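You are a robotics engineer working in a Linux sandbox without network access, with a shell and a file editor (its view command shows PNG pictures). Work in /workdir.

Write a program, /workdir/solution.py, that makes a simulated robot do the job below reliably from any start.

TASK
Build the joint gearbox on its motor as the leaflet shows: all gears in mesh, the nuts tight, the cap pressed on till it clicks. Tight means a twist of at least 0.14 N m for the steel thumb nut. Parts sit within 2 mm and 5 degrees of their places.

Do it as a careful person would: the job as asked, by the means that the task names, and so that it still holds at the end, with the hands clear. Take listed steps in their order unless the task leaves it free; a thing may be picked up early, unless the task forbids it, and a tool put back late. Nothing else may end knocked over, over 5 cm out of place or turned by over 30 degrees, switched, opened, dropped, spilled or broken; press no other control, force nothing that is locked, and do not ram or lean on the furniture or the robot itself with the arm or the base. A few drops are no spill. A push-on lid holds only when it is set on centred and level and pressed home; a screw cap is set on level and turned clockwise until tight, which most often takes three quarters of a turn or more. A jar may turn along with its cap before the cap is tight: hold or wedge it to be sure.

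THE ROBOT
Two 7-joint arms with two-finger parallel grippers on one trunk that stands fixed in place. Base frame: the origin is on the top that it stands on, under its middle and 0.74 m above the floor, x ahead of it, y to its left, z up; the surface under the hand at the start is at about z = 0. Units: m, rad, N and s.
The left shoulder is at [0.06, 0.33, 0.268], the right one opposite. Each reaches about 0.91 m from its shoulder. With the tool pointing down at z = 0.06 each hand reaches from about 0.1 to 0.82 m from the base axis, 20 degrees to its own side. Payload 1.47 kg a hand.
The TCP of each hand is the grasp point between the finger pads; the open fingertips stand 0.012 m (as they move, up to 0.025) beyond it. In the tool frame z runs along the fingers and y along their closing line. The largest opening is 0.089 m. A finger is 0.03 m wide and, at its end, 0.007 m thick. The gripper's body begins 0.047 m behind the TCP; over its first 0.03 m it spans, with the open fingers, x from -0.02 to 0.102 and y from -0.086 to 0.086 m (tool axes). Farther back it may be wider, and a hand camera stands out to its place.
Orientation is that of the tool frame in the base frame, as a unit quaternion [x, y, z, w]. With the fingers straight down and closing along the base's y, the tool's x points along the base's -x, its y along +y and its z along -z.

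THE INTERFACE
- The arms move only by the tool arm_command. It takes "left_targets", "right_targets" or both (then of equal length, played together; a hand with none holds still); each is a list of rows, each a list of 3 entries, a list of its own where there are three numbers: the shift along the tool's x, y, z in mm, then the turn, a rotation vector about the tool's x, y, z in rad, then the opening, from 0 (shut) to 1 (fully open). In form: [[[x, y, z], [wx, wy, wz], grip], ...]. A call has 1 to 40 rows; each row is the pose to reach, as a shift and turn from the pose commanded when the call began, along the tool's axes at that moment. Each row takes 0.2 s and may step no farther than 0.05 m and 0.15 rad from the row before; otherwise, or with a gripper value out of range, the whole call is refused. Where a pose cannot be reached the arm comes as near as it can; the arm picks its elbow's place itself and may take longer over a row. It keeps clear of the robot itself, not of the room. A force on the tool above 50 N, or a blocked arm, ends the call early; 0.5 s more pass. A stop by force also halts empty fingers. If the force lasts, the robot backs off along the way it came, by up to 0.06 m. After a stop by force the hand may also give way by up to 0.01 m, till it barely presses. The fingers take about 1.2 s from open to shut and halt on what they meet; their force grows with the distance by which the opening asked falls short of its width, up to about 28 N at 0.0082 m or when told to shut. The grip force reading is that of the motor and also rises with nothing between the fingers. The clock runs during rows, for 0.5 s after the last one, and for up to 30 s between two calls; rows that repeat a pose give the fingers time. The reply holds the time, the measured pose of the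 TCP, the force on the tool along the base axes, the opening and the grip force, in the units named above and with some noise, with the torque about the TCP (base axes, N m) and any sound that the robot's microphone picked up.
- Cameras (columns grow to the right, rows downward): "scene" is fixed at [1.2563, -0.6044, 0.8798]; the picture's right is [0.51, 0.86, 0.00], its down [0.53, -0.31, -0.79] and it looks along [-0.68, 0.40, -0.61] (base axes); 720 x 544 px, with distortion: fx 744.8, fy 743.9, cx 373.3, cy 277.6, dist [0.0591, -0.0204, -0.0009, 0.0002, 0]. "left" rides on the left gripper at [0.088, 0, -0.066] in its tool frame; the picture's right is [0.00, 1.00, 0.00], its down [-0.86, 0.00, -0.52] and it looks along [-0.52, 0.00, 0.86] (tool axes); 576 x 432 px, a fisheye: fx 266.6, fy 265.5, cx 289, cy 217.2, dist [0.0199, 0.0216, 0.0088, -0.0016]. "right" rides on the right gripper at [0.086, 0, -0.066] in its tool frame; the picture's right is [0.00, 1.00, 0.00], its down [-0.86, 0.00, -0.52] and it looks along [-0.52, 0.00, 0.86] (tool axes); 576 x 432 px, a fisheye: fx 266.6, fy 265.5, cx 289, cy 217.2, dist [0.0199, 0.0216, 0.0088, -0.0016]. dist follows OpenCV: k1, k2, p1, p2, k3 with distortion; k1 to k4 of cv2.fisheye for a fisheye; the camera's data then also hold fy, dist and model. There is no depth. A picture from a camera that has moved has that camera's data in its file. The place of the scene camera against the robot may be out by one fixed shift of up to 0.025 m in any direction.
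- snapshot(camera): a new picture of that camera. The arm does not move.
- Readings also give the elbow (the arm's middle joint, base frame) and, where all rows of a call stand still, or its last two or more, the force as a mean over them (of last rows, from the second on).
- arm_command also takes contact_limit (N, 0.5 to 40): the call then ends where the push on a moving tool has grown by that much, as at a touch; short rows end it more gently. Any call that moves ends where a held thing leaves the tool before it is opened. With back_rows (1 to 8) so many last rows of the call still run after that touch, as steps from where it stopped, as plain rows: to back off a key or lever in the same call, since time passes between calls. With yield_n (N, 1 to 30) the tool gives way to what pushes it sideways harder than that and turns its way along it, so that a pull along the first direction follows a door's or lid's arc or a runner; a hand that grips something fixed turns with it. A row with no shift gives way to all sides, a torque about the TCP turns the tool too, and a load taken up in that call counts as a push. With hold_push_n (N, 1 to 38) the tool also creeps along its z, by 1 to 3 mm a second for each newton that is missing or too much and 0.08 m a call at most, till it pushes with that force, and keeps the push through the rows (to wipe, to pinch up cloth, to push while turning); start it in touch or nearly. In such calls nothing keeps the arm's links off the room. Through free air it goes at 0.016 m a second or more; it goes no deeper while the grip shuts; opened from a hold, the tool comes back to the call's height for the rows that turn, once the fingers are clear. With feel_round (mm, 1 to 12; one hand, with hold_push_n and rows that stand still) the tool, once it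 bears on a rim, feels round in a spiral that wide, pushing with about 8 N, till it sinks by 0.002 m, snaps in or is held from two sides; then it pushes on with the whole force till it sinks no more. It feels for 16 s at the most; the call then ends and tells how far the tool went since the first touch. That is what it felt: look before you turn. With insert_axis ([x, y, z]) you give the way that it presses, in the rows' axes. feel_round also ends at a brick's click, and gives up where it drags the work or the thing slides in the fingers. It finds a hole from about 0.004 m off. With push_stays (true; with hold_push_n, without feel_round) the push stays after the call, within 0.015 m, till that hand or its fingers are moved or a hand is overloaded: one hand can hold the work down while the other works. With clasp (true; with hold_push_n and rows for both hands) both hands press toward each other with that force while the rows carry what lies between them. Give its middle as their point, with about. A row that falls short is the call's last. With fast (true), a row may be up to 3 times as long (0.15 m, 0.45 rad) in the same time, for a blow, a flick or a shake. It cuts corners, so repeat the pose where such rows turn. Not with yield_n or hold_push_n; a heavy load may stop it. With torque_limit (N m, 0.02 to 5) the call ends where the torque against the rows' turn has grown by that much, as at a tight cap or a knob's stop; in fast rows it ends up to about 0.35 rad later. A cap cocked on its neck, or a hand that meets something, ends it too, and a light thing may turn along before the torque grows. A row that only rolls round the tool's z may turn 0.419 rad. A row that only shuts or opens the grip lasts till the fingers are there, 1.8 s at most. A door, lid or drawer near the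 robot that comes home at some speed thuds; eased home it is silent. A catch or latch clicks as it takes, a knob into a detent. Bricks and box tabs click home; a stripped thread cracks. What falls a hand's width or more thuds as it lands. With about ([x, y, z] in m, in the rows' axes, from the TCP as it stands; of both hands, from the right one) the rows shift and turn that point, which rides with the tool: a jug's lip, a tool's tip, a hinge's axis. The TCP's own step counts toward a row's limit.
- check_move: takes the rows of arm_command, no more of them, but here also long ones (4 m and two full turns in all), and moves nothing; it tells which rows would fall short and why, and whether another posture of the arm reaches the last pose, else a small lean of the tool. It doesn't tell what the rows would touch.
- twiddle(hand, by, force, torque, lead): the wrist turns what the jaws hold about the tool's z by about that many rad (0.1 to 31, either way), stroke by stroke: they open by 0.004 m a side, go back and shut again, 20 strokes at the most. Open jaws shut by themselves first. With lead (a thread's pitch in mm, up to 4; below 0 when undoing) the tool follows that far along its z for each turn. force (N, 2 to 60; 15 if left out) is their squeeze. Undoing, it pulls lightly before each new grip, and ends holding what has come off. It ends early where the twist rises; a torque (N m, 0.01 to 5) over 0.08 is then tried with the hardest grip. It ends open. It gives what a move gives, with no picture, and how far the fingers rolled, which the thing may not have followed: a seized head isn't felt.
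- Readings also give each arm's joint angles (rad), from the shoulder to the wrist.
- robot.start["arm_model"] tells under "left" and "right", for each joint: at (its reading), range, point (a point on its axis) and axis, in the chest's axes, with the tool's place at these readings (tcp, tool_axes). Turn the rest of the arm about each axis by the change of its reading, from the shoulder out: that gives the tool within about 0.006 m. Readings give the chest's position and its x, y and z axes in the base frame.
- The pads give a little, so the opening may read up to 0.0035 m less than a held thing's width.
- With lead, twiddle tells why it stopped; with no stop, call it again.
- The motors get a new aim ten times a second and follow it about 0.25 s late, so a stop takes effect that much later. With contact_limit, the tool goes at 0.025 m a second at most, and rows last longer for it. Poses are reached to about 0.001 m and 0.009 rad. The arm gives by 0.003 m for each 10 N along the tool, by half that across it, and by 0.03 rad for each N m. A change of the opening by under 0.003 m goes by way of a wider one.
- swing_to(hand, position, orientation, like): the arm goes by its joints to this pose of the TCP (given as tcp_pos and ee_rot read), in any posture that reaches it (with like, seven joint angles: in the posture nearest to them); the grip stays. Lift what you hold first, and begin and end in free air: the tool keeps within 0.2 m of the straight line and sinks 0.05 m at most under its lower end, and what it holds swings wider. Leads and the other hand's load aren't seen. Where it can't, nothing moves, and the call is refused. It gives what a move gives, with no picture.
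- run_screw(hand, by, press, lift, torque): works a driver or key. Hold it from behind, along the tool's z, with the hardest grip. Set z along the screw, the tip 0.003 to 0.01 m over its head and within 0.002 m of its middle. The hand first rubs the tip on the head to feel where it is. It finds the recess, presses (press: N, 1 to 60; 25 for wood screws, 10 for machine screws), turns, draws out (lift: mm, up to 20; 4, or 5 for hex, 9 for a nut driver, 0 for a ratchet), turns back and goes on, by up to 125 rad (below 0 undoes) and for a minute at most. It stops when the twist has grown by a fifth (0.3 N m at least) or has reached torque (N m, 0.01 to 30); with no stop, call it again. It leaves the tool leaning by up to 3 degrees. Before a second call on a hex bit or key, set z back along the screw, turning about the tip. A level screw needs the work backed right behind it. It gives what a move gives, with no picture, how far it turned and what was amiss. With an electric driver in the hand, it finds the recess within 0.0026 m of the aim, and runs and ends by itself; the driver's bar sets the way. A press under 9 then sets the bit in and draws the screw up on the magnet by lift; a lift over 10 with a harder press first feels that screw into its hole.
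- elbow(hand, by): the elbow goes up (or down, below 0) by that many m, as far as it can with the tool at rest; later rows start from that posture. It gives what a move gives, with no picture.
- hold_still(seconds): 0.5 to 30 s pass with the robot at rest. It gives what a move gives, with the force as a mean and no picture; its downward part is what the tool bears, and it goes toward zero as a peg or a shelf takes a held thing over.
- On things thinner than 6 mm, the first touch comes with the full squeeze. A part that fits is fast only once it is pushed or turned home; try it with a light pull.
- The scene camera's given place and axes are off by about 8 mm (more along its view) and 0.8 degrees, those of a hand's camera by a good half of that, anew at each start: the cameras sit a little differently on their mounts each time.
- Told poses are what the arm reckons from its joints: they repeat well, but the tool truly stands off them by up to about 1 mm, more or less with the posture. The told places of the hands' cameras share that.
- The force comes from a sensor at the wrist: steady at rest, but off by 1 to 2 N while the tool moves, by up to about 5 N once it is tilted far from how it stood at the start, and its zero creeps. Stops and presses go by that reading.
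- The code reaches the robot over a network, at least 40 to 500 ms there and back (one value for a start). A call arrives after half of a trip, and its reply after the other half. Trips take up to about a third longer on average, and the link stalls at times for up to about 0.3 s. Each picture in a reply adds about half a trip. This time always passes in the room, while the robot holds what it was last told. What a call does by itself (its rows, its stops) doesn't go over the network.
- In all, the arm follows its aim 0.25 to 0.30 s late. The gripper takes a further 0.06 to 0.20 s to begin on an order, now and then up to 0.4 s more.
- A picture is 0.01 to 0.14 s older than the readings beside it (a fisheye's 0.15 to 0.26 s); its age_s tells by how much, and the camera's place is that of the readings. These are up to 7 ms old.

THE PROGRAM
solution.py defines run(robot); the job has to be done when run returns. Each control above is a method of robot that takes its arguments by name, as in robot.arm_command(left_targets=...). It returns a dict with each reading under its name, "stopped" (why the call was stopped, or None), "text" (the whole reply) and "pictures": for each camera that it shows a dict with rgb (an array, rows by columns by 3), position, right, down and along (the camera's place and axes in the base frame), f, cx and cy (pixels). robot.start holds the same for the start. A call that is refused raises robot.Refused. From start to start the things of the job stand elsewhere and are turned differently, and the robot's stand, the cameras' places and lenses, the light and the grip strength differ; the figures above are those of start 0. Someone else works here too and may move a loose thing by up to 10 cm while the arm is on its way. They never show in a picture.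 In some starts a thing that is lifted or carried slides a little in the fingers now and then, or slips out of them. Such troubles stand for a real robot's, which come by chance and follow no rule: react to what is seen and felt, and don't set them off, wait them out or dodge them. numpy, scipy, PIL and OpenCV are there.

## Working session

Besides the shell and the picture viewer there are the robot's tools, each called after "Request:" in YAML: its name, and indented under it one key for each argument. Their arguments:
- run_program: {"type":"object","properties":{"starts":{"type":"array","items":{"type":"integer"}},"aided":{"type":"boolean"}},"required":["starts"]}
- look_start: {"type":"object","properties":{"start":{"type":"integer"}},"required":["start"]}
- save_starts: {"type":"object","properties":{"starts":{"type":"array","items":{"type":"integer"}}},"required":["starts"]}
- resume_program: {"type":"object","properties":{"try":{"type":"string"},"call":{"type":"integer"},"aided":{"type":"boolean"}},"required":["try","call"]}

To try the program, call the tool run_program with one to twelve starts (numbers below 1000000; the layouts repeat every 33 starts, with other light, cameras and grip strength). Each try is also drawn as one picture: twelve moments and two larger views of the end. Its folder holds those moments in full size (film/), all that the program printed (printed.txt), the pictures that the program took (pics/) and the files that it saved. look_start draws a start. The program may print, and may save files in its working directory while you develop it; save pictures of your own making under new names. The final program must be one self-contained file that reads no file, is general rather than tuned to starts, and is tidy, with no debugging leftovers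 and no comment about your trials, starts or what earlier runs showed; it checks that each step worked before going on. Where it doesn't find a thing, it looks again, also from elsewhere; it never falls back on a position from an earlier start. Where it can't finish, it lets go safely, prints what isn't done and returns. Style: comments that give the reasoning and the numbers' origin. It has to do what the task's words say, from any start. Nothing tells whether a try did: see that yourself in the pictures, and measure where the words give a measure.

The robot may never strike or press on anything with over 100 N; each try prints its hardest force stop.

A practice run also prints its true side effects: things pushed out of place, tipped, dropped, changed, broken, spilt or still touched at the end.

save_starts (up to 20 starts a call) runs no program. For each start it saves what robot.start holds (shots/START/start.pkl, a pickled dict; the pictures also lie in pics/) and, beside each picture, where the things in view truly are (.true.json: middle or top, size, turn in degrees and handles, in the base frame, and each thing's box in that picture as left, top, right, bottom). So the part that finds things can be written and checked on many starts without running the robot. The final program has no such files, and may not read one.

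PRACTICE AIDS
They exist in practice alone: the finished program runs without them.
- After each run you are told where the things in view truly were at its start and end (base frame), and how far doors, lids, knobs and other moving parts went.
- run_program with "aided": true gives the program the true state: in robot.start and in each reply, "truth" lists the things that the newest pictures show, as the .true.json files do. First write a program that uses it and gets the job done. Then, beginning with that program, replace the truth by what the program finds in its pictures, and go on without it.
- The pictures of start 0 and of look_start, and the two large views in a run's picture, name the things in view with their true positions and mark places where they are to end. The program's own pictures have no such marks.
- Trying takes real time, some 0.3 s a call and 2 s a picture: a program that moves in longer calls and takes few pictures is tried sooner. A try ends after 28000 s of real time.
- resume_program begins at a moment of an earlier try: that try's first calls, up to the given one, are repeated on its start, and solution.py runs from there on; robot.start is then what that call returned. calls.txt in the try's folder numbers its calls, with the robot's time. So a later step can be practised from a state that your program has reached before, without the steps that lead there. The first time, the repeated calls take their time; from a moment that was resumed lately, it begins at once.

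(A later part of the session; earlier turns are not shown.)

```bash
cd /workdir; cat src/10_head.py src/20_camera.py src/30_arm.py
```

```text
"""Builds the joint gearbox on its motor in the leaflet's order: ring gear, three planets, sun,
carrier plate, three thumb nuts, shaft cap.

The hand cameras are calibrated on the motor itself. Each part is then found, measured from close
by, picked up, measured again in the fingers and lowered into place by feel. Free moves are planned
in joint space against a sphere model of the arms, since the robot does not keep clear of the room.
Units are m, rad and N; places are in the base frame, whose z = 0 is the table top.
"""
import itertools
from collections import namedtuple
from contextlib import suppress
from dataclasses import dataclass, replace

import cv2
import numpy as np
from scipy import ndimage
from scipy.optimize import least_squares
from scipy.sparse.csgraph import dijkstra
from scipy.spatial.transform import Rotation

MM = 0.001
UP = np.array([0.0, 0.0, 1.0])
SIDES = ("left", "right")

# ---- The motor and the leaflet, measured in calibrated close-up pictures and by touch ----
STUD_CIRCLE = 33.75 * MM                # gears of module 2.5: 2.5 * (12 + 15) / 2
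RIM_OUTER, RIM_INNER = 66.2 * MM, 61.65 * MM
RIM_TOP, TRAY_FLOOR = 56.1 * MM, 52.0 * MM
PIN_RADIUS, SHOULDER = 5.0 * MM, 76.0 * MM          # the plain part of a stud, for the planet
THREAD_RADIUS, STUD_TOP = 3.0 * MM, 92.8 * MM
SHAFT_RADIUS, SHAFT_TOP = 4.0 * MM, 94.0 * MM
PLATE_HALF, PLATE_TOP = 70.0 * MM, 10.0 * MM        # the motor's square foot
LEAFLET_WIDTH, LEAFLET_RUN, LEAFLET_HEIGHT = 0.42, 0.175, 0.265     # a sheet that leans back
BENCH_DEPTH, BENCH_WIDTH = 0.9, 1.24                # the motor stands in the middle of its bench
THIRD = 2 * np.pi / 3

# ---- The gripper, from its description and from touching the table at several openings ----
FULL_OPENING = 0.0888
FINGER_HALF_WIDTH, FINGER_THICKNESS = 15 * MM, 7 * MM
TIP_OPENINGS = np.array([0, 8.1, 21.9, 35.9, 52.9, 88.8]) * MM
TIP_LENGTHS = np.array([24.6, 25.2, 25.4, 24.9, 22.8, 12.5]) * MM   # fingertips beyond the TCP


@dataclass(frozen=True)
class Kind:
    """A kind of part, measured like the motor. Heights count from the part's foot."""
    name: str
    radius: float
    height: float
    repeats: int        # how often its shape repeats in one turn; 0 if it is round
    width: float        # between the pads that hold it
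    tips: float         # how high the fingertips hold it
    home: float         # the height of its foot in the finished gearbox

    @property
    def period(self):
        return 2 * np.pi / max(self.repeats, 1)


# Each part is held as deep as the fingers can follow it home: gears by the hub, just over the teeth;
# the ring by its wall, clear of the tray's rim; the carrier between one arm's end and the fork of
# the other two, clear of the ring; a nut by its head; the cap between the nuts.
RING = Kind("ring gear", 61 * MM, 17 * MM, 42, 11.6 * MM, 6 * MM, TRAY_FLOOR)
PLANET = Kind("planet gear", 20.8 * MM, 23 * MM, 15, 18.6 * MM, 13.5 * MM, TRAY_FLOOR)
SUN = Kind("sun gear", 17 * MM, 23 * MM, 12, 17.8 * MM, 13.5 * MM, TRAY_FLOOR)
CARRIER = Kind("carrier plate", 46 * MM, 6 * MM, 3, 64.7 * MM, -4.5 * MM, SHOULDER)
NUT = Kind("thumb nut", 10.5 * MM, 13 * MM, 0, 21 * MM, 2 * MM, SHOULDER + CARRIER.height)
CAP = Kind("shaft cap", 9 * MM, 22 * MM, 0, 17.8 * MM, 10 * MM, SHOULDER + CARRIER.height)
BLOCK = Kind("wooden block", 16 * MM, 14 * MM, 0, 0, 0, 0)      # the carrier is laid out on it
COUNTS = {RING: 1, PLANET: 3, SUN: 1, CARRIER: 1, NUT: 3, CAP: 1}      # in the leaflet's order
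TEETH = 12 * MM             # the height of a planet's or the sun's teeth; the hub is above them
CARRIER_ARM = 44.5 * MM     # from its middle to the end of an arm
RING_BORE = 50.5 * MM       # the radius at the tips of the ring's teeth


@dataclass(eq=False)
class Part:
    kind: Kind
    place: np.ndarray       # the middle of its foot
    angle: float = 0.0      # toward a tooth, a gap of the ring or an arm of the carrier
    tilt: tuple = (0.0, 0.0)    # then about x and y, as a rotation vector
    trust: float = 0.0      # how clearly and from how near it was seen

    @classmethod
    def at(cls, kind, place, axes):
        hinge = np.cross(UP, axes[:, 2])
        tilt = unit(hinge + [1e-9, 0, 0]) * np.arctan2(np.linalg.norm(hinge), axes[2, 2])
        return cls(kind, place, bearing(turn(-tilt) @ axes[:, 0]), tuple(tilt[:2]))

    @classmethod
    def posed(cls, kind, pose):
        return cls(kind, pose[:3], pose[3], tuple(pose[4:]))

    @property
    def pose(self):
        return np.r_[self.place, self.angle, self.tilt]

    @property
    def axes(self):
        return turn([*self.tilt, 0]) @ turn(UP * self.angle)

    @property
    def middle(self):
        return self.place + self.axes[:, 2] * self.kind.height / 2


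@dataclass
class Motor:
    middle: np.ndarray      # on the table
    square: float = 0.0     # the turn of its square foot
    stud: float = 0.0       # toward its first stud

    def seat(self, stud, z):
        """The place at height z on that stud, or on the shaft if `stud` is None."""
        return self.middle + UP * z + (0 if stud is None else STUD_CIRCLE * heading(self.stud + stud * THIRD))


class Trouble(Exception):
    """A step did not work out; the text says what was seen or felt."""


class NoWay(Trouble):
    """No way was found for a move, or the robot would not make it."""


class Lost(Trouble):
    """A part was looked for all over the bench, in vain."""


class Slip(Trouble):
    """A part left the fingers, about where `part` has it."""

    def __init__(self, part):
        super().__init__(f"the {part.kind.name} slipped out of the fingers")
        self.part = part


# ======================================= Geometry helpers =======================================

def unit(v):
    return v / np.maximum(np.linalg.norm(v, axis=-1, keepdims=True), 1e-12)


def heading(angle):
    """The level unit vector(s) at this angle from the x axis."""
    angle = np.asarray(angle, float)
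    return np.stack([np.cos(angle), np.sin(angle), np.zeros_like(angle)], -1)


def bearing(v):
    return np.arctan2(v[..., 1], v[..., 0])


def wrap(angle, period=2 * np.pi):
    return (angle + period / 2) % period - period / 2


def turn(rotvec):
    return Rotation.from_rotvec(rotvec).as_matrix()


def rotvec(matrix):
    return Rotation.from_matrix(matrix).as_rotvec()


def at_height(p, z):
    return np.array([p[0], p[1], z])


def apart(a, b):
    """The level distance between places."""
    return np.linalg.norm(np.asarray(a)[..., :2] - np.asarray(b)[..., :2], axis=-1)


def pointing_down(yaw, lean=0.0):
    """Tool axes with the camera looking toward `yaw`; a lean swings the fingertips that way too."""
    return turn(np.multiply.outer(yaw, UP)) @ np.diag([-1.0, 1.0, -1.0]) @ turn([0.0, -lean, 0.0])


def yaw_of(axes):
    """The inverse of `pointing_down`, read from the closing line, which stays level."""
    return bearing(axes[..., 1]) - np.pi / 2


def tip_length(opening):
    return float(np.interp(opening, TIP_OPENINGS, TIP_LENGTHS))


# ============================================= Pictures =============================================

class View:
    """A picture with its camera: turns places into pixels and pixels into rays."""

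    def __init__(self, picture):
        self.rgb = picture["rgb"]
        self.place = np.array(picture["position"], float)
        self.axes = turn(rotvec(np.c_[picture["right"], picture["down"], picture["along"]]))
        self.focal = np.array([picture["f"], picture.get("fy", picture["f"])])
        self.centre = np.array([picture["cx"], picture["cy"]])
        self.fisheye = picture.get("model") == "fisheye"
        k = np.array(picture.get("dist", np.zeros(5)), float)
        self.lens = np.r_[(k if self.fisheye else k[[0, 1, 4]])[::-1], 1.0]     # p1, p2: under 1 px
        self.told_axes, self.tcp = self.axes, None
        self.grid = np.dstack(np.meshgrid(*map(np.arange, self.rgb.shape[1::-1]))).astype(np.float32)
        off_axis = np.linalg.norm((self.grid - self.centre) / self.focal, axis=-1)
        self.known = off_axis < 1.08        # a fisheye's corners are black beyond that
        self.maps = None

    def mount(self, mount):
        """Puts a hand camera where `mount` has it: its offset from the TCP, then its small turn."""
        self.place = self.tcp + self.told_axes @ mount[:3]
        self.axes = self.told_axes @ turn(mount[3:])

    def pixels(self, points):
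        local = (points - self.place) @ self.axes
        across = np.hypot(local[..., 0], local[..., 1]) + 1e-12
        slope = np.minimum(np.arctan2(across, local[..., 2]), 1.4 if self.fisheye else 0.85)
        slope = slope if self.fisheye else np.tan(slope)
        scale = slope * np.polyval(self.lens, slope ** 2) / across
        return local[..., :2] * scale[..., None] * self.focal + self.centre

    def rays(self, pixels):
        flat = (pixels - self.centre) / self.focal
        slope = bent = np.linalg.norm(flat, axis=-1, keepdims=True) + 1e-12
        for _ in range(8):
            slope = bent / np.polyval(self.lens, slope ** 2)
        slope = slope if self.fisheye else np.arctan(slope)
        return np.concatenate([flat / bent * np.sin(slope), np.cos(slope)], -1) @ self.axes.T

    def on_level(self, pixels, z):
        """Where the pixels' rays come down to height z; far away for those that never do."""
        rays = self.rays(pixels)
        return self.place + rays * ((self.place[2] - z) / np.maximum(-rays[..., 2:], 1e-3))

    def sample(self, image, points):
        """The float image's values at the places; NaN outside the picture."""
        pixels = self.pixels(points)
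        count = pixels.size // 2
        table = np.resize(pixels.astype(np.float32), (count // 1024 + 1, 1024, 2))  # remap limits a side
        values = cv2.remap(image, table, None, cv2.INTER_LINEAR, borderValue=(np.nan,) * 4)
        return values.reshape(-1, *image.shape[2:])[:count].reshape(pixels.shape[:-1] + image.shape[2:])

    def cover(self, corners):
        """The pixels that a convex solid covers. Its edges are walked, as a fisheye bends them."""
        shares = np.linspace(0, 1, 7)[:, None, None, None]
        pixels = self.pixels(corners + shares * (corners[:, None] - corners)).reshape(-1, 2)
        mask = np.zeros(self.known.shape, np.uint8)
        return cv2.fillConvexPoly(mask, cv2.convexHull(pixels.round().astype(np.int32)), 1) > 0

    def hide_spheres(self, centres, radii):
        """Marks what lies behind these spheres as unknown. Every fourth pixel is fine enough."""
        offsets = centres - self.place
        distances = np.linalg.norm(offsets, axis=1)
        limits = np.sqrt(np.maximum(distances ** 2 - radii ** 2, 0))
        hidden = (self.rays(self.grid[2::4, 2::4]) @ offsets.T > limits).any(-1).astype(np.uint8)
        self.known &= cv2.resize(hidden, self.known.shape[::-1], interpolation=cv2.INTER_NEAREST) == 0

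    def read_colours(self):
        """Makes maps from 0 to 1 of each kind's colour, NaN where the view is blocked.

        All colours are log ratios taken against the table's in the same picture, so that light and
        colour cast drop out. Against it (green over red, blue over green, brightness) the parts
        measure: ring (+.32, +.50), carrier (-1.3, -.20), sun (-.43, -.86), planet (-.24, -.10),
        anything grey (-.20, 0), cap (-.08, 0, -1.0)."""
        logs = np.log(cv2.GaussianBlur(self.rgb.astype(np.float32), (0, 0), 0.7) + 8)
        colour = np.dstack([logs[..., 1] - logs[..., 0], logs[..., 2] - logs[..., 1], logs.mean(-1)])
        lit = colour[self.known & (colour[..., 2] > np.log(45))][::7]
        lit = lit[np.abs(lit[:, 1] - np.median(lit[:, 1])) < 0.15]
        table = np.percentile(lit[:, 0], 90)            # the table is the greenest large surface
        for _ in range(6):
            table = np.median(lit[np.abs(lit[:, 0] - table) < 0.06, 0])
        table = np.median(lit[np.abs(lit[:, 0] - table) < 0.06], 0)
        # Sheen and shadows vary over the table, so each pixel is compared with the table around it.
        plain = self.known & (np.abs(colour - table) < (0.1, 0.12, 0.9)).all(-1)
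        blur = [cv2.GaussianBlur(image[::4, ::4].astype(np.float32), (0, 0), 9)
                for image in (colour * plain[..., None], plain)]
        around = (blur[0] + 0.01 * table) / (blur[1][..., None] + 0.01)
        green, blue, bright = np.moveaxis(colour - cv2.resize(around, self.known.shape[::-1]), -1, 0)

        def ramp(value, start, end):
            return np.clip((value - start) / (end - start), 0, 1)

        red, gold, not_green = ramp(green, -0.55, -0.95), ramp(blue, -0.2, -0.6), ramp(green, -0.03, -0.17)
        maps = {RING: ramp(blue, 0.1, 0.4), CARRIER: red, SUN: gold * (1 - red),
                PLANET: ramp(green + blue, -0.05, -0.35) * (1 - np.maximum(red, gold)),
                NUT: not_green * (1 - np.maximum(red, gold)) * ramp(bright, -1.1, -0.7),
                CAP: ramp(bright, -0.3, -0.9) * ramp(np.abs(blue), 0.3, 0.15) * ramp(green, -0.6, -0.4),
                "bright": bright, "dark": -bright}
        maps["thing"] = np.maximum(not_green, maps[RING])
        self.maps = {key: np.where(self.known, image, np.nan).astype(np.float32) for key, image in maps.items()}
        return self


# ================================== The arms and the room round them ==================================

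# The left arm as capsules (link, end, end, radius), seen from its shoulder with all joints at zero;
# the right arm is its mirror image. Sizes were matched to the arms' outlines in scene pictures.
ARM_CAPSULES = [
    (0, (0, 0, -.268), (0, 0, -.268), .068), (0, (0, 0, -.22), (0, 0, -.10), .050),
    (1, (0, 0, -.06), (0, .01, 0), .050),
    (2, (0, -.075, 0), (0, -.07, .08), .048), (2, (0, -.04, .12), (0, 0, .15), .047),
    (3, (0, 0, .20), (.0525, -.025, .293), .045), (3, (.0525, .02, .293), (.0525, .02, .293), .045),
    (4, (.0525, .075, .293), (-.025, .07, .37), .046), (4, (-.025, .035, .40), (-.025, 0, .43), .045),
    (5, (-.025, 0, .48), (-.025, .055, .58), .042), (5, (-.025, .055, .635), (-.025, .055, .635), .040),
    (6, (-.025, -.005, .635), (-.101, 0, .635), .043), (6, (-.101, 0, .68), (-.101, 0, .72), .040)]
# What an arm fills however it folds away, seen from its shoulder: its column and its turning shoulder.
ARM_ROOT = [((0, 0, -.268), (0, 0, -.26), .068), ((0, 0, -.22), (0, 0, 0), .050), ((0, 0, 0), (0, 0, .08), .123)]
# The hand in tool axes: flange, body, motor box, camera stalk, camera, knuckles.
HAND_CAPSULES = [
    ((0, 0, -.15), (0, 0, -.12), .040), ((0, -.02, -.085), (0, .02, -.085), .036),
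    ((-.042, 0, -.105), (-.042, 0, -.085), .024), ((.05, 0, -.105), (.07, 0, -.087), .012),
    ((.088, 0, -.07), (.088, 0, -.07), .022), ((0, -.045, -.06), (0, .045, -.06), .020)]
# The pole between the arms, in the base frame: foot, bracket, tube, head.
POLE_CAPSULES = [
    ((0, 0, 0), (0, 0, .035), .048), ((-.06, 0, .10), (.035, 0, .10), .028),
    ((0, 0, .10), (-.19, 0, .80), .022), ((-.17, -.05, .85), (-.17, .05, .85), .070)]


def spheres_along(a, b, radius):
    """Rows of (x, y, z, radius) that fill a capsule."""
    count = 1 + int(np.ceil(np.linalg.norm(np.subtract(b, a)) / radius))
    return np.c_[np.linspace(a, b, count), np.full(count, radius)]


def finger_spheres(opening):
    """Both fingers in tool axes: small spheres round the blades, larger ones for their links."""
    half, tip, r = opening / 2, tip_length(opening), FINGER_THICKNESS / 2
    edge = FINGER_HALF_WIDTH - r
    rows = [(x, half + r, tip - back, r) for x in (-edge, 0, edge) for back in (r, 0.012)]
    rows += [(x, half + 0.007, tip - back, 0.008) for x in (-0.008, 0.008) for back in (0.026, 0.041)]
    rows += [(0, half + 0.016, tip - 0.052, 0.016), (0, half / 2 + 0.042, tip - 0.072, 0.019)]
    rows = np.array(rows)
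    return np.r_[rows, rows * [1, -1, 1, 1]]


def finger_boxes(opening):
    """Corners (tool axes) of boxes round what a hand's camera sees of it: blades, their thick
    roots, the links and the body. Matched to its pictures."""
    half, tip = opening / 2, tip_length(opening)
    boxes = [((-.016, .016), (half - .0008, half + .0075), (tip - .05, tip + .001)),
             ((-.016, .016), (half, half + .013), (tip - .05, tip - .012)),
             ((-.016, .017), (half - .002, half + .023), (tip - .09, tip - .031)),
             ((-.016, .017), (half, .075), (-.07, tip - .046)), ((-.02, .03), (0, .075), (-.08, -.036))]
    corners = [np.array(list(itertools.product(*box))) for box in boxes]
    return corners + [box * [1, -1, 1] for box in corners]


class Arm:
    """Kinematics and shape of one arm. The methods take many postures at once, one to a row."""

    def __init__(self, side, start):
        model, chest = start["arm_model"][side], np.array(start["chest position"])
        points, axes = np.array(model["point"]) + chest, unit(np.array(model["axis"]))
        tcp, tool = np.array(model["tcp"]) + chest, np.array(model["tool_axes"]).T
        for j in reversed(range(7)):        # undo each joint's reading: this gives the zero posture
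            back = turn(-model["at"][j] * axes[j])
            points[j + 1:] = (points[j + 1:] - points[j]) @ back.T + points[j]
            axes[j + 1:] = axes[j + 1:] @ back.T
            tcp, tool = back @ (tcp - points[j]) + points[j], back @ tool
        self.points, self.axes, self.zero_tcp, self.zero_tool = points, axes, tcp, turn(rotvec(tool))
        self.shoulder, self.limits = points[0], np.array(model["range"])
        mirror = [1, 1 if side == "left" else -1, 1, 1]
        self.body = [(link, spheres_along(a, b, r) * mirror + np.r_[self.shoulder, 0])
                     for link, a, b, r in ARM_CAPSULES]
        self.hand = np.vstack([spheres_along(*capsule) for capsule in HAND_CAPSULES])

    def links(self, q):
        """How each of the eight links is turned and shifted from the zero posture."""
        turns, shifts = [np.tile(np.eye(3), (len(q), 1, 1))], [np.zeros((len(q), 3))]
        for j, (point, axis) in enumerate(zip(self.points, self.axes)):
            joint = turn(q[:, j:j + 1] * axis)
            shifts.append(shifts[-1] + np.einsum("nij,nj->ni", turns[-1], point - joint @ point))
            turns.append(turns[-1] @ joint)
        return turns, shifts

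    def tool(self, q):
        turns, shifts = self.links(np.atleast_2d(q))
        return turns[7] @ self.zero_tcp + shifts[7], turns[7] @ self.zero_tool

    def spheres(self, q, opening, load=None):
        """Centres, radii and link numbers of the arm's spheres; 8 marks fingers and `load`."""
        turns, shifts = self.links(np.atleast_2d(q))
        ends = finger_spheres(opening) if load is None else np.r_[finger_spheres(opening), load]
        groups = self.body + [(link, np.c_[s[:, :3] @ self.zero_tool.T + self.zero_tcp, s[:, 3]])
                              for link, s in ((7, self.hand), (8, ends))]
        centres = [s[:, :3] @ turns[min(link, 7)].transpose(0, 2, 1) + shifts[min(link, 7)][:, None]
                   for link, s in groups]
        return (np.concatenate(centres, 1), np.concatenate([s[:, 3] for _, s in groups]),
                np.concatenate([np.full(len(s), link) for link, s in groups]))

    def guess(self, places, swivel):
        """Elbow-up postures that face the places, to start `solve` from."""
        q = np.tile([0.0, 0.4, 0.0, 1.9, 0.0, 0.9, 0.0], (len(places), 1))
        q[:, 0] = bearing(places - self.shoulder) * self.axes[0, 2] - 0.8 * swivel
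        q[:, 2] = swivel
        return q

    def folded(self):
        """Postures with the hand high and near the shoulder, all round its front half."""
        angles, radii, heights, swivels = np.array(list(itertools.product(
            np.radians(np.arange(-120, 121, 15)), (0.28, 0.42), (0.34, 0.44), (0.0, 0.7, -0.7)))).T
        places = at_height(self.shoulder, 0) + heading(angles) * radii[:, None] + np.outer(heights, UP)
        q, good = self.solve(places, pointing_down(angles + np.pi), self.guess(places, swivels))
        return q[good]

    def solve(self, places, axes, seed):
        """Postures for the tool poses, and which are valid. Joint 3 stays as in the seed: that
        fixes the elbow, the arm's one spare freedom."""
        q, free = np.array(seed, float), [0, 1, 3, 4, 5, 6]
        for _ in range(30):
            turns, shifts = self.links(q)
            tcp, tool = turns[7] @ self.zero_tcp + shifts[7], turns[7] @ self.zero_tool
            roll = np.einsum("nji,njk->nik", tool, axes)       # joint 7 alone takes up the roll
            q[:, 6] += self.axes[6, 2] * np.arctan2(roll[:, 1, 0] - roll[:, 0, 1], roll[:, 0, 0] + roll[:, 1, 1])
            miss = np.c_[places - tcp, 0.3 * np.cross(tool[:, :, 2], axes[:, :, 2])]
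            if np.abs(miss).max() < 2e-5:
                break
            spin = np.stack([turns[j] @ self.axes[j] for j in free], -1)
            lever = np.stack([tcp - turns[j] @ self.points[j] - shifts[j] for j in free], -1)
            jacobian = np.concatenate([np.cross(spin, lever, axis=1), 0.3 * spin], 1)
            across = jacobian.transpose(0, 2, 1)
            step = np.linalg.solve(across @ jacobian + 2e-4 * np.eye(6), across @ miss[..., None])[..., 0]
            q[:, free] += step / np.maximum(1, np.abs(step).max(1, keepdims=True) / 0.5)
        q[:, 0::2] = wrap(q[:, 0::2])
        inside = ((q > self.limits[:, 0] + 0.12) & (q < self.limits[:, 1] - 0.12)).all(1)
        bent = q[:, 3] > 0.60       # the elbow is straight at 0.40; near there it can't follow a line
        return q, (np.abs(miss).max(1) < 5e-4) & inside & bent


class Room:
    """What the arms must stay clear of."""

    def __init__(self):
        self.motor = None       # a Motor
        self.leaflet = None     # (middle of its lower edge, level direction in which it leans)
        self.wall = None        # (level direction toward it, its distance from the origin)
        self.doubt = 0.0        # how far these three may be off
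        self.parts = []         # what lies loose on the table

    def distance(self, points):
        """From each point to the nearest of wall, leaflet, motor and pole."""
        z = points[..., 2]
        foot, back = self.leaflet
        along, behind = (points - foot) @ np.cross(UP, back), (points - foot) @ back
        face = (z * LEAFLET_RUN - behind * LEAFLET_HEIGHT) / np.hypot(LEAFLET_RUN, LEAFLET_HEIGHT)
        profile = np.max([face, z - LEAFLET_HEIGHT, -behind, behind - LEAFLET_RUN - 0.02], 0)
        square = np.abs((points - self.motor.middle) @ turn(UP * self.motor.square))[..., :2].max(-1)
        radial = apart(points, self.motor.middle)
        gaps = [self.wall[1] - points @ self.wall[0],
                outside(profile, np.abs(along) - LEAFLET_WIDTH / 2),
                outside(square - PLATE_HALF, z - PLATE_TOP),
                outside(radial - RIM_OUTER, z - TRAY_FLOOR - RING.height),
                outside(radial - CARRIER.radius, z - NUT.home - NUT.height)]
        pole = [capsule_distance(points, *capsule) for capsule in POLE_CAPSULES]
        return np.minimum(np.min(gaps, 0) - self.doubt, np.min(pole, 0))

    def solids(self):
        """Corners of convex hulls round the motor's foot, its body and the leaflet, a little large."""
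        foot, back = self.leaflet
        plate = (PLATE_HALF + 0.003) * np.sqrt(2) * heading(self.motor.square + np.pi / 4 + np.arange(4) * np.pi / 2)
        drum = (RIM_OUTER + 0.003) * heading(np.arange(12) * np.pi / 6)
        profile = [(-0.008, 0), (LEAFLET_RUN, LEAFLET_HEIGHT + 0.012), (LEAFLET_RUN + 0.05, 0)]
        sheet = [foot + run * back + z * UP + side * (LEAFLET_WIDTH / 2 + 0.008) * np.cross(UP, back)
                 for run, z in profile for side in (-1, 1)]
        return [self.motor.middle + np.r_[plate, plate + UP * PLATE_TOP],
                self.motor.middle + np.r_[drum, drum + UP * SHOULDER, drum * 0.7 + UP * 0.1], np.array(sheet)]

    def part_distance(self, points, but=None):
        """From each point to the nearest loose part, each taken as a drum."""
        gaps = [outside(apart(points, part.middle) - part.kind.radius,
                        points[..., 2] - part.middle[2] - part.kind.height / 2)
                for part in self.parts if part is not but]
        return np.min(gaps + [np.ones(points.shape[:-1])], 0)


def outside(a, b):
    """Distance to a solid bounded in two crossed directions, from the distances beyond each bound."""
    return np.hypot(np.maximum(a, 0), np.maximum(b, 0)) + np.minimum(np.maximum(a, b), 0)


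def capsule_distance(points, a, b, radius):
    offset, span = points - a, np.subtract(b, a)
    share = np.clip(offset @ span / (span @ span), 0, 1)
    return np.linalg.norm(offset - share[..., None] * span, axis=-1) - radius


def sphere_distance(points, centres, radii):
    """From each point to the nearest of these spheres."""
    squares = ((points ** 2).sum(-1)[..., None] + (centres ** 2).sum(-1)[..., None, :]
               - 2 * points @ np.swapaxes(centres, -1, -2))
    return (np.sqrt(np.maximum(squares, 0)) - radii).min(-1)
```

```bash
cd /workdir; cat src/40_hand.py
```

```text
# ============================================== Moving ==============================================

# Clearances for the arm's links, the hand and the fingers: on the way, and when working on a part.
TRAVEL_MARGINS, WORK_MARGINS = (0.02, 0.02, 0.02), (0.015, 0.006, 0.002)
JOINT_WEIGHTS = np.array([1.0, 1.0, 0.8, 0.8, 0.4, 0.4, 0.15])      # roughly what each joint sweeps
ROW_TURN = 0.14                                                     # just under a row's limit
SWIVELS = (0.0, 0.6, -0.6, 1.2, -1.2)                               # values to try for joint 3


Reach = namedtuple("Reach", "hand cost index place axes posture")     # the posture is above the place
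Hold = namedtuple("Hold", "kind place axes")                          # a part's pose in tool axes


class Hand:
    """One arm with its gripper and camera."""

    def __init__(self, robot, side, room):
        self.robot, self.side, self.room, self.arm = robot, side, room, Arm(side, robot.start)
        self.other = None
        self.read(robot.start)
        self.aim, self.jaws = (self.place, self.axes), self.width   # what was last commanded
        self.held = None        # a Hold
        self.motor = None       # the motor as this arm's own reckoning has it
        self.sounds = ""
        self.dead_ends = []     # postures to which no way was found
        self.folded = self.arm.folded()
        view = View(robot.start["pictures"][side])
        self.mount = self.told_mount = np.r_[(view.place - self.place) @ view.axes, np.zeros(3)]

    # ---- Readings ----

    def read(self, reply):
        self.place = np.array(reply[self.side + "_tcp_pos"])
        self.axes = Rotation.from_quat(reply[self.side + "_ee_rot"]).as_matrix()
        self.q = np.array(reply[self.side + "_joint angles"])
        self.width = reply[self.side + "_grip_width"]

    def call(self, control, **arguments):
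        try:
            reply = control(**arguments)
        except self.robot.Refused as refusal:
            raise NoWay(f"the robot refused a move: {refusal}") from refusal
        self.read(reply)
        self.sounds += str(reply.get("heard", ""))
        if self.held and ("left the tool" in (reply["stopped"] or "") or self.width < RING.width / 2):
            part, self.held, self.aim = self.holding(), None, (self.place, self.axes)
            raise Slip(part)
        return reply

    def hold(self, part):
        self.held = Hold(part.kind, (part.place - self.place) @ self.axes, self.axes.T @ part.axes)

    def holding(self):
        return Part.at(self.held.kind, self.place + self.axes @ self.held.place, self.axes @ self.held.axes)

    def shape(self, q=None, opening=None):
        """The spheres of the arm and of what it holds."""
        load = None
        if self.held is not None:
            kind, size = self.held.kind, max(self.held.kind.height / 2, 0.012)
            centres = max(kind.radius - size, 0) * heading(np.arange(8) * np.pi / 4) + UP * kind.height / 2
            load = np.c_[self.held.place + centres @ self.held.axes.T, [size] * 8]
        return self.arm.spheres(self.q if q is None else q, opening or max(self.width, self.jaws), load)

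    def view(self, picture, own=True):
        """A picture of this hand's camera (or of the scene's), with the robot masked out of it."""
        view = View(picture)
        centres, radii, links = (np.concatenate([a[0] if a.ndim > 1 else a for a in pair])
                                 for pair in zip(self.shape(), self.other.shape()))
        keep = np.ones(len(radii), bool)
        if own:
            view.tcp = self.place
            view.mount(self.mount)
            keep[:len(self.shape()[1])] = self.shape()[2] < 6
            for corners in finger_boxes(self.width):
                view.known &= ~view.cover(self.place + corners @ self.axes.T)
        pole = np.vstack([spheres_along(*capsule) for capsule in POLE_CAPSULES])
        view.hide_spheres(np.r_[centres[keep], pole[:, :3]], np.r_[radii[keep] + 0.008, pole[:, 3] + 0.004])
        return view.read_colours()

    def look(self):
        """A fisheye's picture is up to 0.26 s old, so the arm rests before it."""
        self.call(self.robot.hold_still, seconds=0.5)
        return self.view(self.robot.snapshot(camera=self.side)["pictures"][self.side])

    # ---- Straight moves ----

    def line(self, place, axes, step, rest=0):
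        """Tool poses along a line from the commanded one, and `rest` more at its end."""
        shift, spin = place - self.aim[0], rotvec(self.aim[1].T @ axes)
        count = np.ceil(max(1, np.linalg.norm(shift) / step, np.linalg.norm(spin) / ROW_TURN))
        count = int(min(count, 40 - rest))
        shares = np.minimum(np.arange(1, count + rest + 1) / count, 1)[:, None]
        return self.aim[0] + shares * shift, self.aim[1] @ turn(shares * spin)

    def rows(self, places, axes):
        shifts, spins = (places - self.aim[0]) @ self.aim[1] / MM, rotvec(self.aim[1].T @ axes)
        grip = float(np.clip(self.jaws / FULL_OPENING, 0, 1))
        return {self.side + "_targets": [[shift, spin, grip] for shift, spin in zip(shifts.tolist(), spins.tolist())]}

    def play(self, places, axes, **options):
        """One call through these tool poses. Returns why it stopped early, or ""."""
        stopped = self.call(self.robot.arm_command, **self.rows(places, axes), **options)["stopped"] or ""
        # Stops, pushes and short rows move the commanded pose; the measured one then stands for it.
        arrived = not stopped and self.is_at(places[-1], axes[-1])
        self.aim = (places[-1], axes[-1]) if arrived else (self.place, self.axes)
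        return stopped

    def move(self, place=None, axes=None, step=0.025, rest=0, **options):
        place = self.aim[0] if place is None else place
        axes = self.aim[1] if axes is None else axes
        return self.play(*self.line(place, axes, step, rest), **options)

    def is_at(self, place, axes):
        """Within what the arm is said to reach: about 1 mm and 0.009 rad."""
        return np.linalg.norm(self.place - place) < 1.6 * MM and np.linalg.norm(rotvec(self.axes.T @ axes)) < 0.014

    def go(self, place, axes=None, **options):
        """Moves along a line and makes sure that the hand arrives."""
        axes = self.aim[1] if axes is None else axes
        for _ in range(3):
            stopped = self.move(place, axes, **options)
            if self.is_at(place, axes):
                return
            if stopped:
                break
        raise Trouble(f"the {self.side} hand stopped {np.linalg.norm(self.place - place) / MM:.0f} mm short")

    def lower(self, place, axes, gap, limit):
        """Comes straight down to a pose, by feel over the last `gap`. The joints stick a little, so
        what the hand misses by on the way down is taken off the aim. Returns how high it stopped."""
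        self.go(place + UP * gap, axes)
        miss = (self.place - self.aim[0]) * [1, 1, 0]
        self.move(place - miss, self.aim[1] @ self.axes.T @ axes, step=0.002, contact_limit=limit)
        return self.place[2] - place[2]

    def wiggle(self, angle):
        """Turns the held part that far each way about its own axis and back, under a light push."""
        turns = angle * np.sin(np.linspace(0, 2 * np.pi, 25)[1:])
        self.call(self.robot.arm_command, hold_push_n=3, about=self.held.place.tolist(),
                  **{self.side + "_targets": [[[0, 0, 0], [0, 0, float(t)], 0.0] for t in turns]})
        self.aim = (self.place, self.axes)

    def twiddle(self, **options):
        reply = self.call(self.robot.twiddle, hand=self.side, **options)
        self.aim, self.jaws = (self.place, self.axes), self.width
        return reply

    def can_go(self, place, axes):
        return "fall short" not in self.robot.check_move(**self.rows(*self.line(place, axes, 0.025)))["text"]

    def grip(self, opening):
        self.jaws = opening
        self.move(rest=1)

    # ---- Planned moves ----

    def slack(self, q, work=False, but=None, opening=None):
        """For each posture and sphere, the clearance beyond its margin. On the way the table counts
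        as high as the tallest part, for any that nobody has seen; at work only the known ones do,
        `but` for the part or the motor that the fingers are meant to touch."""
        centres, radii, links = self.shape(q, opening)
        outer, inner = links >= 6, links <= 2
        gaps = self.room.distance(centres)
        if work:
            floor = np.where(links == 8, np.inf, centres[..., 2])
            gaps = np.min([gaps, floor, self.room.part_distance(centres, but)], 0)
            if but is self.room.motor:
                gaps[:, links == 8] = np.inf
        else:
            gaps = np.minimum(gaps, centres[..., 2] - PLANET.height)
        for capsule in ARM_ROOT:
            gaps = np.minimum(gaps, capsule_distance(centres - self.other.arm.shoulder, *capsule))
        own = sphere_distance(centres[:, outer], centres[:, inner], radii[inner])
        gaps[:, outer] = np.minimum(gaps[:, outer], own)
        margins = np.array(WORK_MARGINS if work else TRAVEL_MARGINS)[np.clip(links - 6, 0, 2)]
        return (gaps - radii - margins)[:, links >= 2]

    def reach(self, places, axes, rise=0.0, but=None, extra=0.0, opening=None):
        """The best of several tool poses, or None. The hand must be free to come straight down to
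        it from `rise` above. Costs: the caller's `extra`, a swung elbow, a long way, a tight spot
        and a wrist near its stop."""
        for swivels in (SWIVELS[:1], SWIVELS[1:]):
            index = np.tile(np.arange(len(places)), len(swivels))
            seed = self.arm.guess(places[index], np.repeat(swivels, len(places)))
            upper, good = self.arm.solve(places[index] + UP * rise, axes[index], seed)
            index, upper = index[good], upper[good]
            if not len(index):
                continue
            lower, good = self.arm.solve(places[index], axes[index], upper)
            slack = np.minimum(self.slack(lower, True, but, opening), self.slack(upper, True, None, opening)).min(1)
            cost = (np.broadcast_to(extra, len(places))[index] + np.abs(upper[:, 2])
                    + 0.5 * np.linalg.norm((upper - self.q) * JOINT_WEIGHTS, axis=1)
                    + 40 * np.maximum(0.015 - slack, 0) + np.maximum(np.abs(upper[:, 6]) - 2.5, 0))
            for posture in self.dead_ends:
                cost += 2 * (np.abs(upper - posture).max(1) < 0.4)
            cost[~good | (slack < 0) | (np.abs(lower - upper).max(1) > 1.0)] = np.inf
            if np.isfinite(cost.min()):
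                best = cost.argmin()
                return Reach(self, cost[best], index[best], places[index[best]], axes[index[best]], upper[best])
        return None

    def detours(self, ends):
        """Postures to pass through: the ends raised or with the elbow swung, and the folded ones."""
        found = [self.folded[self.folded[:, 2] == 0]]
        for q, far in (ends, ends[::-1]):
            place, axes = self.arm.tool(q)
            grid = np.array(list(itertools.product((0.0, 0.03, 0.07, 0.13, 0.22), (0.0, 0.5, 1.0))))
            seed = np.tile(q, (len(grid), 1))
            seed[:, 0], seed[:, 2] = q[0] + 0.8 * grid[:, 1] * q[2], q[2] * (1 - grid[:, 1])
            raised, good = self.arm.solve(place + UP * grid[:, :1], np.repeat(axes, len(grid), 0), seed)
            found += [raised[good], np.c_[raised[good, :6], np.full(good.sum(), far[6])]]
        return np.unique(np.vstack(found).round(2), axis=0)

    def route(self, goal, mind_other):
        """A chain of postures from here to `goal`, with free straight joint moves between them."""
        theirs, their_radii, _ = self.other.shape()

        def slack(q):
            result = self.slack(q)
            if mind_other:
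                centres, radii, links = self.shape(q)
                result = np.minimum(result, (sphere_distance(centres, theirs[0], their_radii) - radii - 0.02)[:, links >= 2])
            return result

        # Where an end is already tight, each sphere must only come no nearer than it is there.
        ends = np.array([self.q, goal])
        least = np.minimum(slack(ends).min(0) - 0.002, 0)
        if (slack(between(*ends)) >= least).all():
            return ends
        nodes = self.detours(ends)
        nodes = np.vstack([ends, nodes[(slack(nodes) >= least).all(1)]])
        cost = 0.3 + np.linalg.norm((nodes[:, None] - nodes) * JOINT_WEIGHTS, axis=-1)
        free = set()
        for _ in range(300):
            lengths, before = dijkstra(cost, indices=1, return_predecessors=True)
            if np.isinf(lengths[0]):
                break
            chain = [0]
            while chain[-1] != 1:
                chain.append(before[chain[-1]])
            for a, b in zip(chain, chain[1:]):
                if (a, b) not in free and not (slack(between(nodes[a], nodes[b])) >= least).all():
                    cost[a, b] = cost[b, a] = np.inf
                    break
                free.add((a, b))
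            else:
                return nodes[chain]
        raise NoWay(f"no free way was found for the {self.side} arm")

    def swing(self, q):
        (place,), (axes,) = self.arm.tool(q)
        reply = self.call(self.robot.swing_to, hand=self.side, position=place.tolist(),
                          orientation=Rotation.from_matrix(axes).as_quat().tolist(), like=q.tolist())
        self.aim = (place, axes) if self.is_at(place, axes) else (self.place, self.axes)
        if reply["stopped"] or np.linalg.norm(self.place - place) > 0.01:
            raise Trouble(f"the {self.side} arm did not finish a swing: {reply['stopped']}")

    def follow(self, chain):
        """Swings along the chain in pieces short enough that the robot takes them as they are."""
        for a, b in zip(chain, chain[1:]):
            for q in np.linspace(a, b, 2 + int(np.abs(b - a)[:4].max() / 0.9))[1:]:
                self.swing(q)

    def glide(self, chain):
        """Follows the chain at 0.1 m/s, as a swing would fling a part that comes loose. Rows leave
        the elbow to the robot, so between calls it is put back if it has strayed."""
        postures = np.vstack([between(a, b) for a, b in zip(chain, chain[1:])])
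        places, axes = self.arm.tool(postures)
        steps = np.max([np.linalg.norm(np.diff(places, axis=0), axis=1) / 0.02,
                        np.linalg.norm(rotvec(axes[:-1].transpose(0, 2, 1) @ axes[1:]), axis=1) / (0.9 * ROW_TURN),
                        np.abs(np.diff(postures[:, 2])) / 0.04], 0)
        progress = np.r_[0, np.cumsum(steps + 1e-6)]
        marks = np.linspace(0, progress[-1], 2 + int(progress[-1]))[1:]
        postures = np.transpose([np.interp(marks, progress, joint) for joint in postures.T])
        for some in np.array_split(postures, 1 + len(postures) // 13):
            stopped = self.play(*self.arm.tool(some))
            if stopped:
                raise Trouble(f"the {self.side} arm was stopped on its way: {stopped}")
            note("glide", len(some), self.q - some[-1], "%.2f" % np.linalg.norm((self.q - some[-1]) * JOINT_WEIGHTS))
            if np.linalg.norm((self.q - some[-1]) * JOINT_WEIGHTS) > 0.25:
                self.swing(some[-1])

    def travel(self, goal):
        """Goes to a posture, after the other arm has made way if it must."""
        try:
            chain = self.route(goal, mind_other=False)
            swept = np.vstack([between(a, b)[::3] for a, b in zip(chain, chain[1:])] + [goal])
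            centres, radii, links = self.shape(swept)
            keep = (links >= 3) & (radii > 0.015)
            self.other.make_way(centres[:, keep].reshape(-1, 3), np.tile(radii[keep], len(swept)))
            self.set_out(goal)
        except NoWay:
            self.dead_ends.append(goal)
            raise

    def set_out(self, goal):
        """Where the robot refuses, it may want more free air round the hand than this plan does."""
        go_along, chain = self.glide if self.held else self.follow, self.route(goal, mind_other=True)
        try:
            go_along(chain)
        except NoWay:
            self.move(at_height(self.place, np.clip(0.22, self.place[2], self.place[2] + 0.07)))
            go_along(self.route(goal, mind_other=True))

    def make_way(self, centres, radii):
        """Folds the arm away from these spheres. The robot steers an elbow off the other arm from
        about 0.1 m on, which would spoil the planned postures."""
        options = np.vstack([self.q, self.folded])
        options = options[np.r_[True, self.slack(self.folded).min(1) > 0]]
        mine, my_radii, links = self.shape(options)
        if (sphere_distance(mine[0], centres, radii) - my_radii)[links >= 3].min() > 0.1:
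            return
        gaps = np.array([sphere_distance(one, centres, radii) for one in mine]) - my_radii
        gaps = np.stack([gaps[:, links == link].min(1) for link in range(3, 9)], 1)
        cost = 100 * (np.maximum(0.2 - gaps, 0) ** 2).sum(1) + np.linalg.norm((options - self.q) * JOINT_WEIGHTS, axis=1) / 10
        better = np.flatnonzero(cost < cost[0] - 0.2)
        least = min(self.slack(self.q).min(), 0) - 0.002
        roundabout = [self.slack(between(self.q, options[i])[::3]).min() < least for i in better]
        for best in better[np.argsort(cost[better] + roundabout)[:8]]:
            with suppress(NoWay):
                return self.set_out(options[best])


def between(a, b):
    """Postures along a straight joint move, so close that no sphere jumps more than about 25 mm."""
    return np.linspace(a, b, 2 + int(np.linalg.norm((b - a) * JOINT_WEIGHTS) / 0.03))
```

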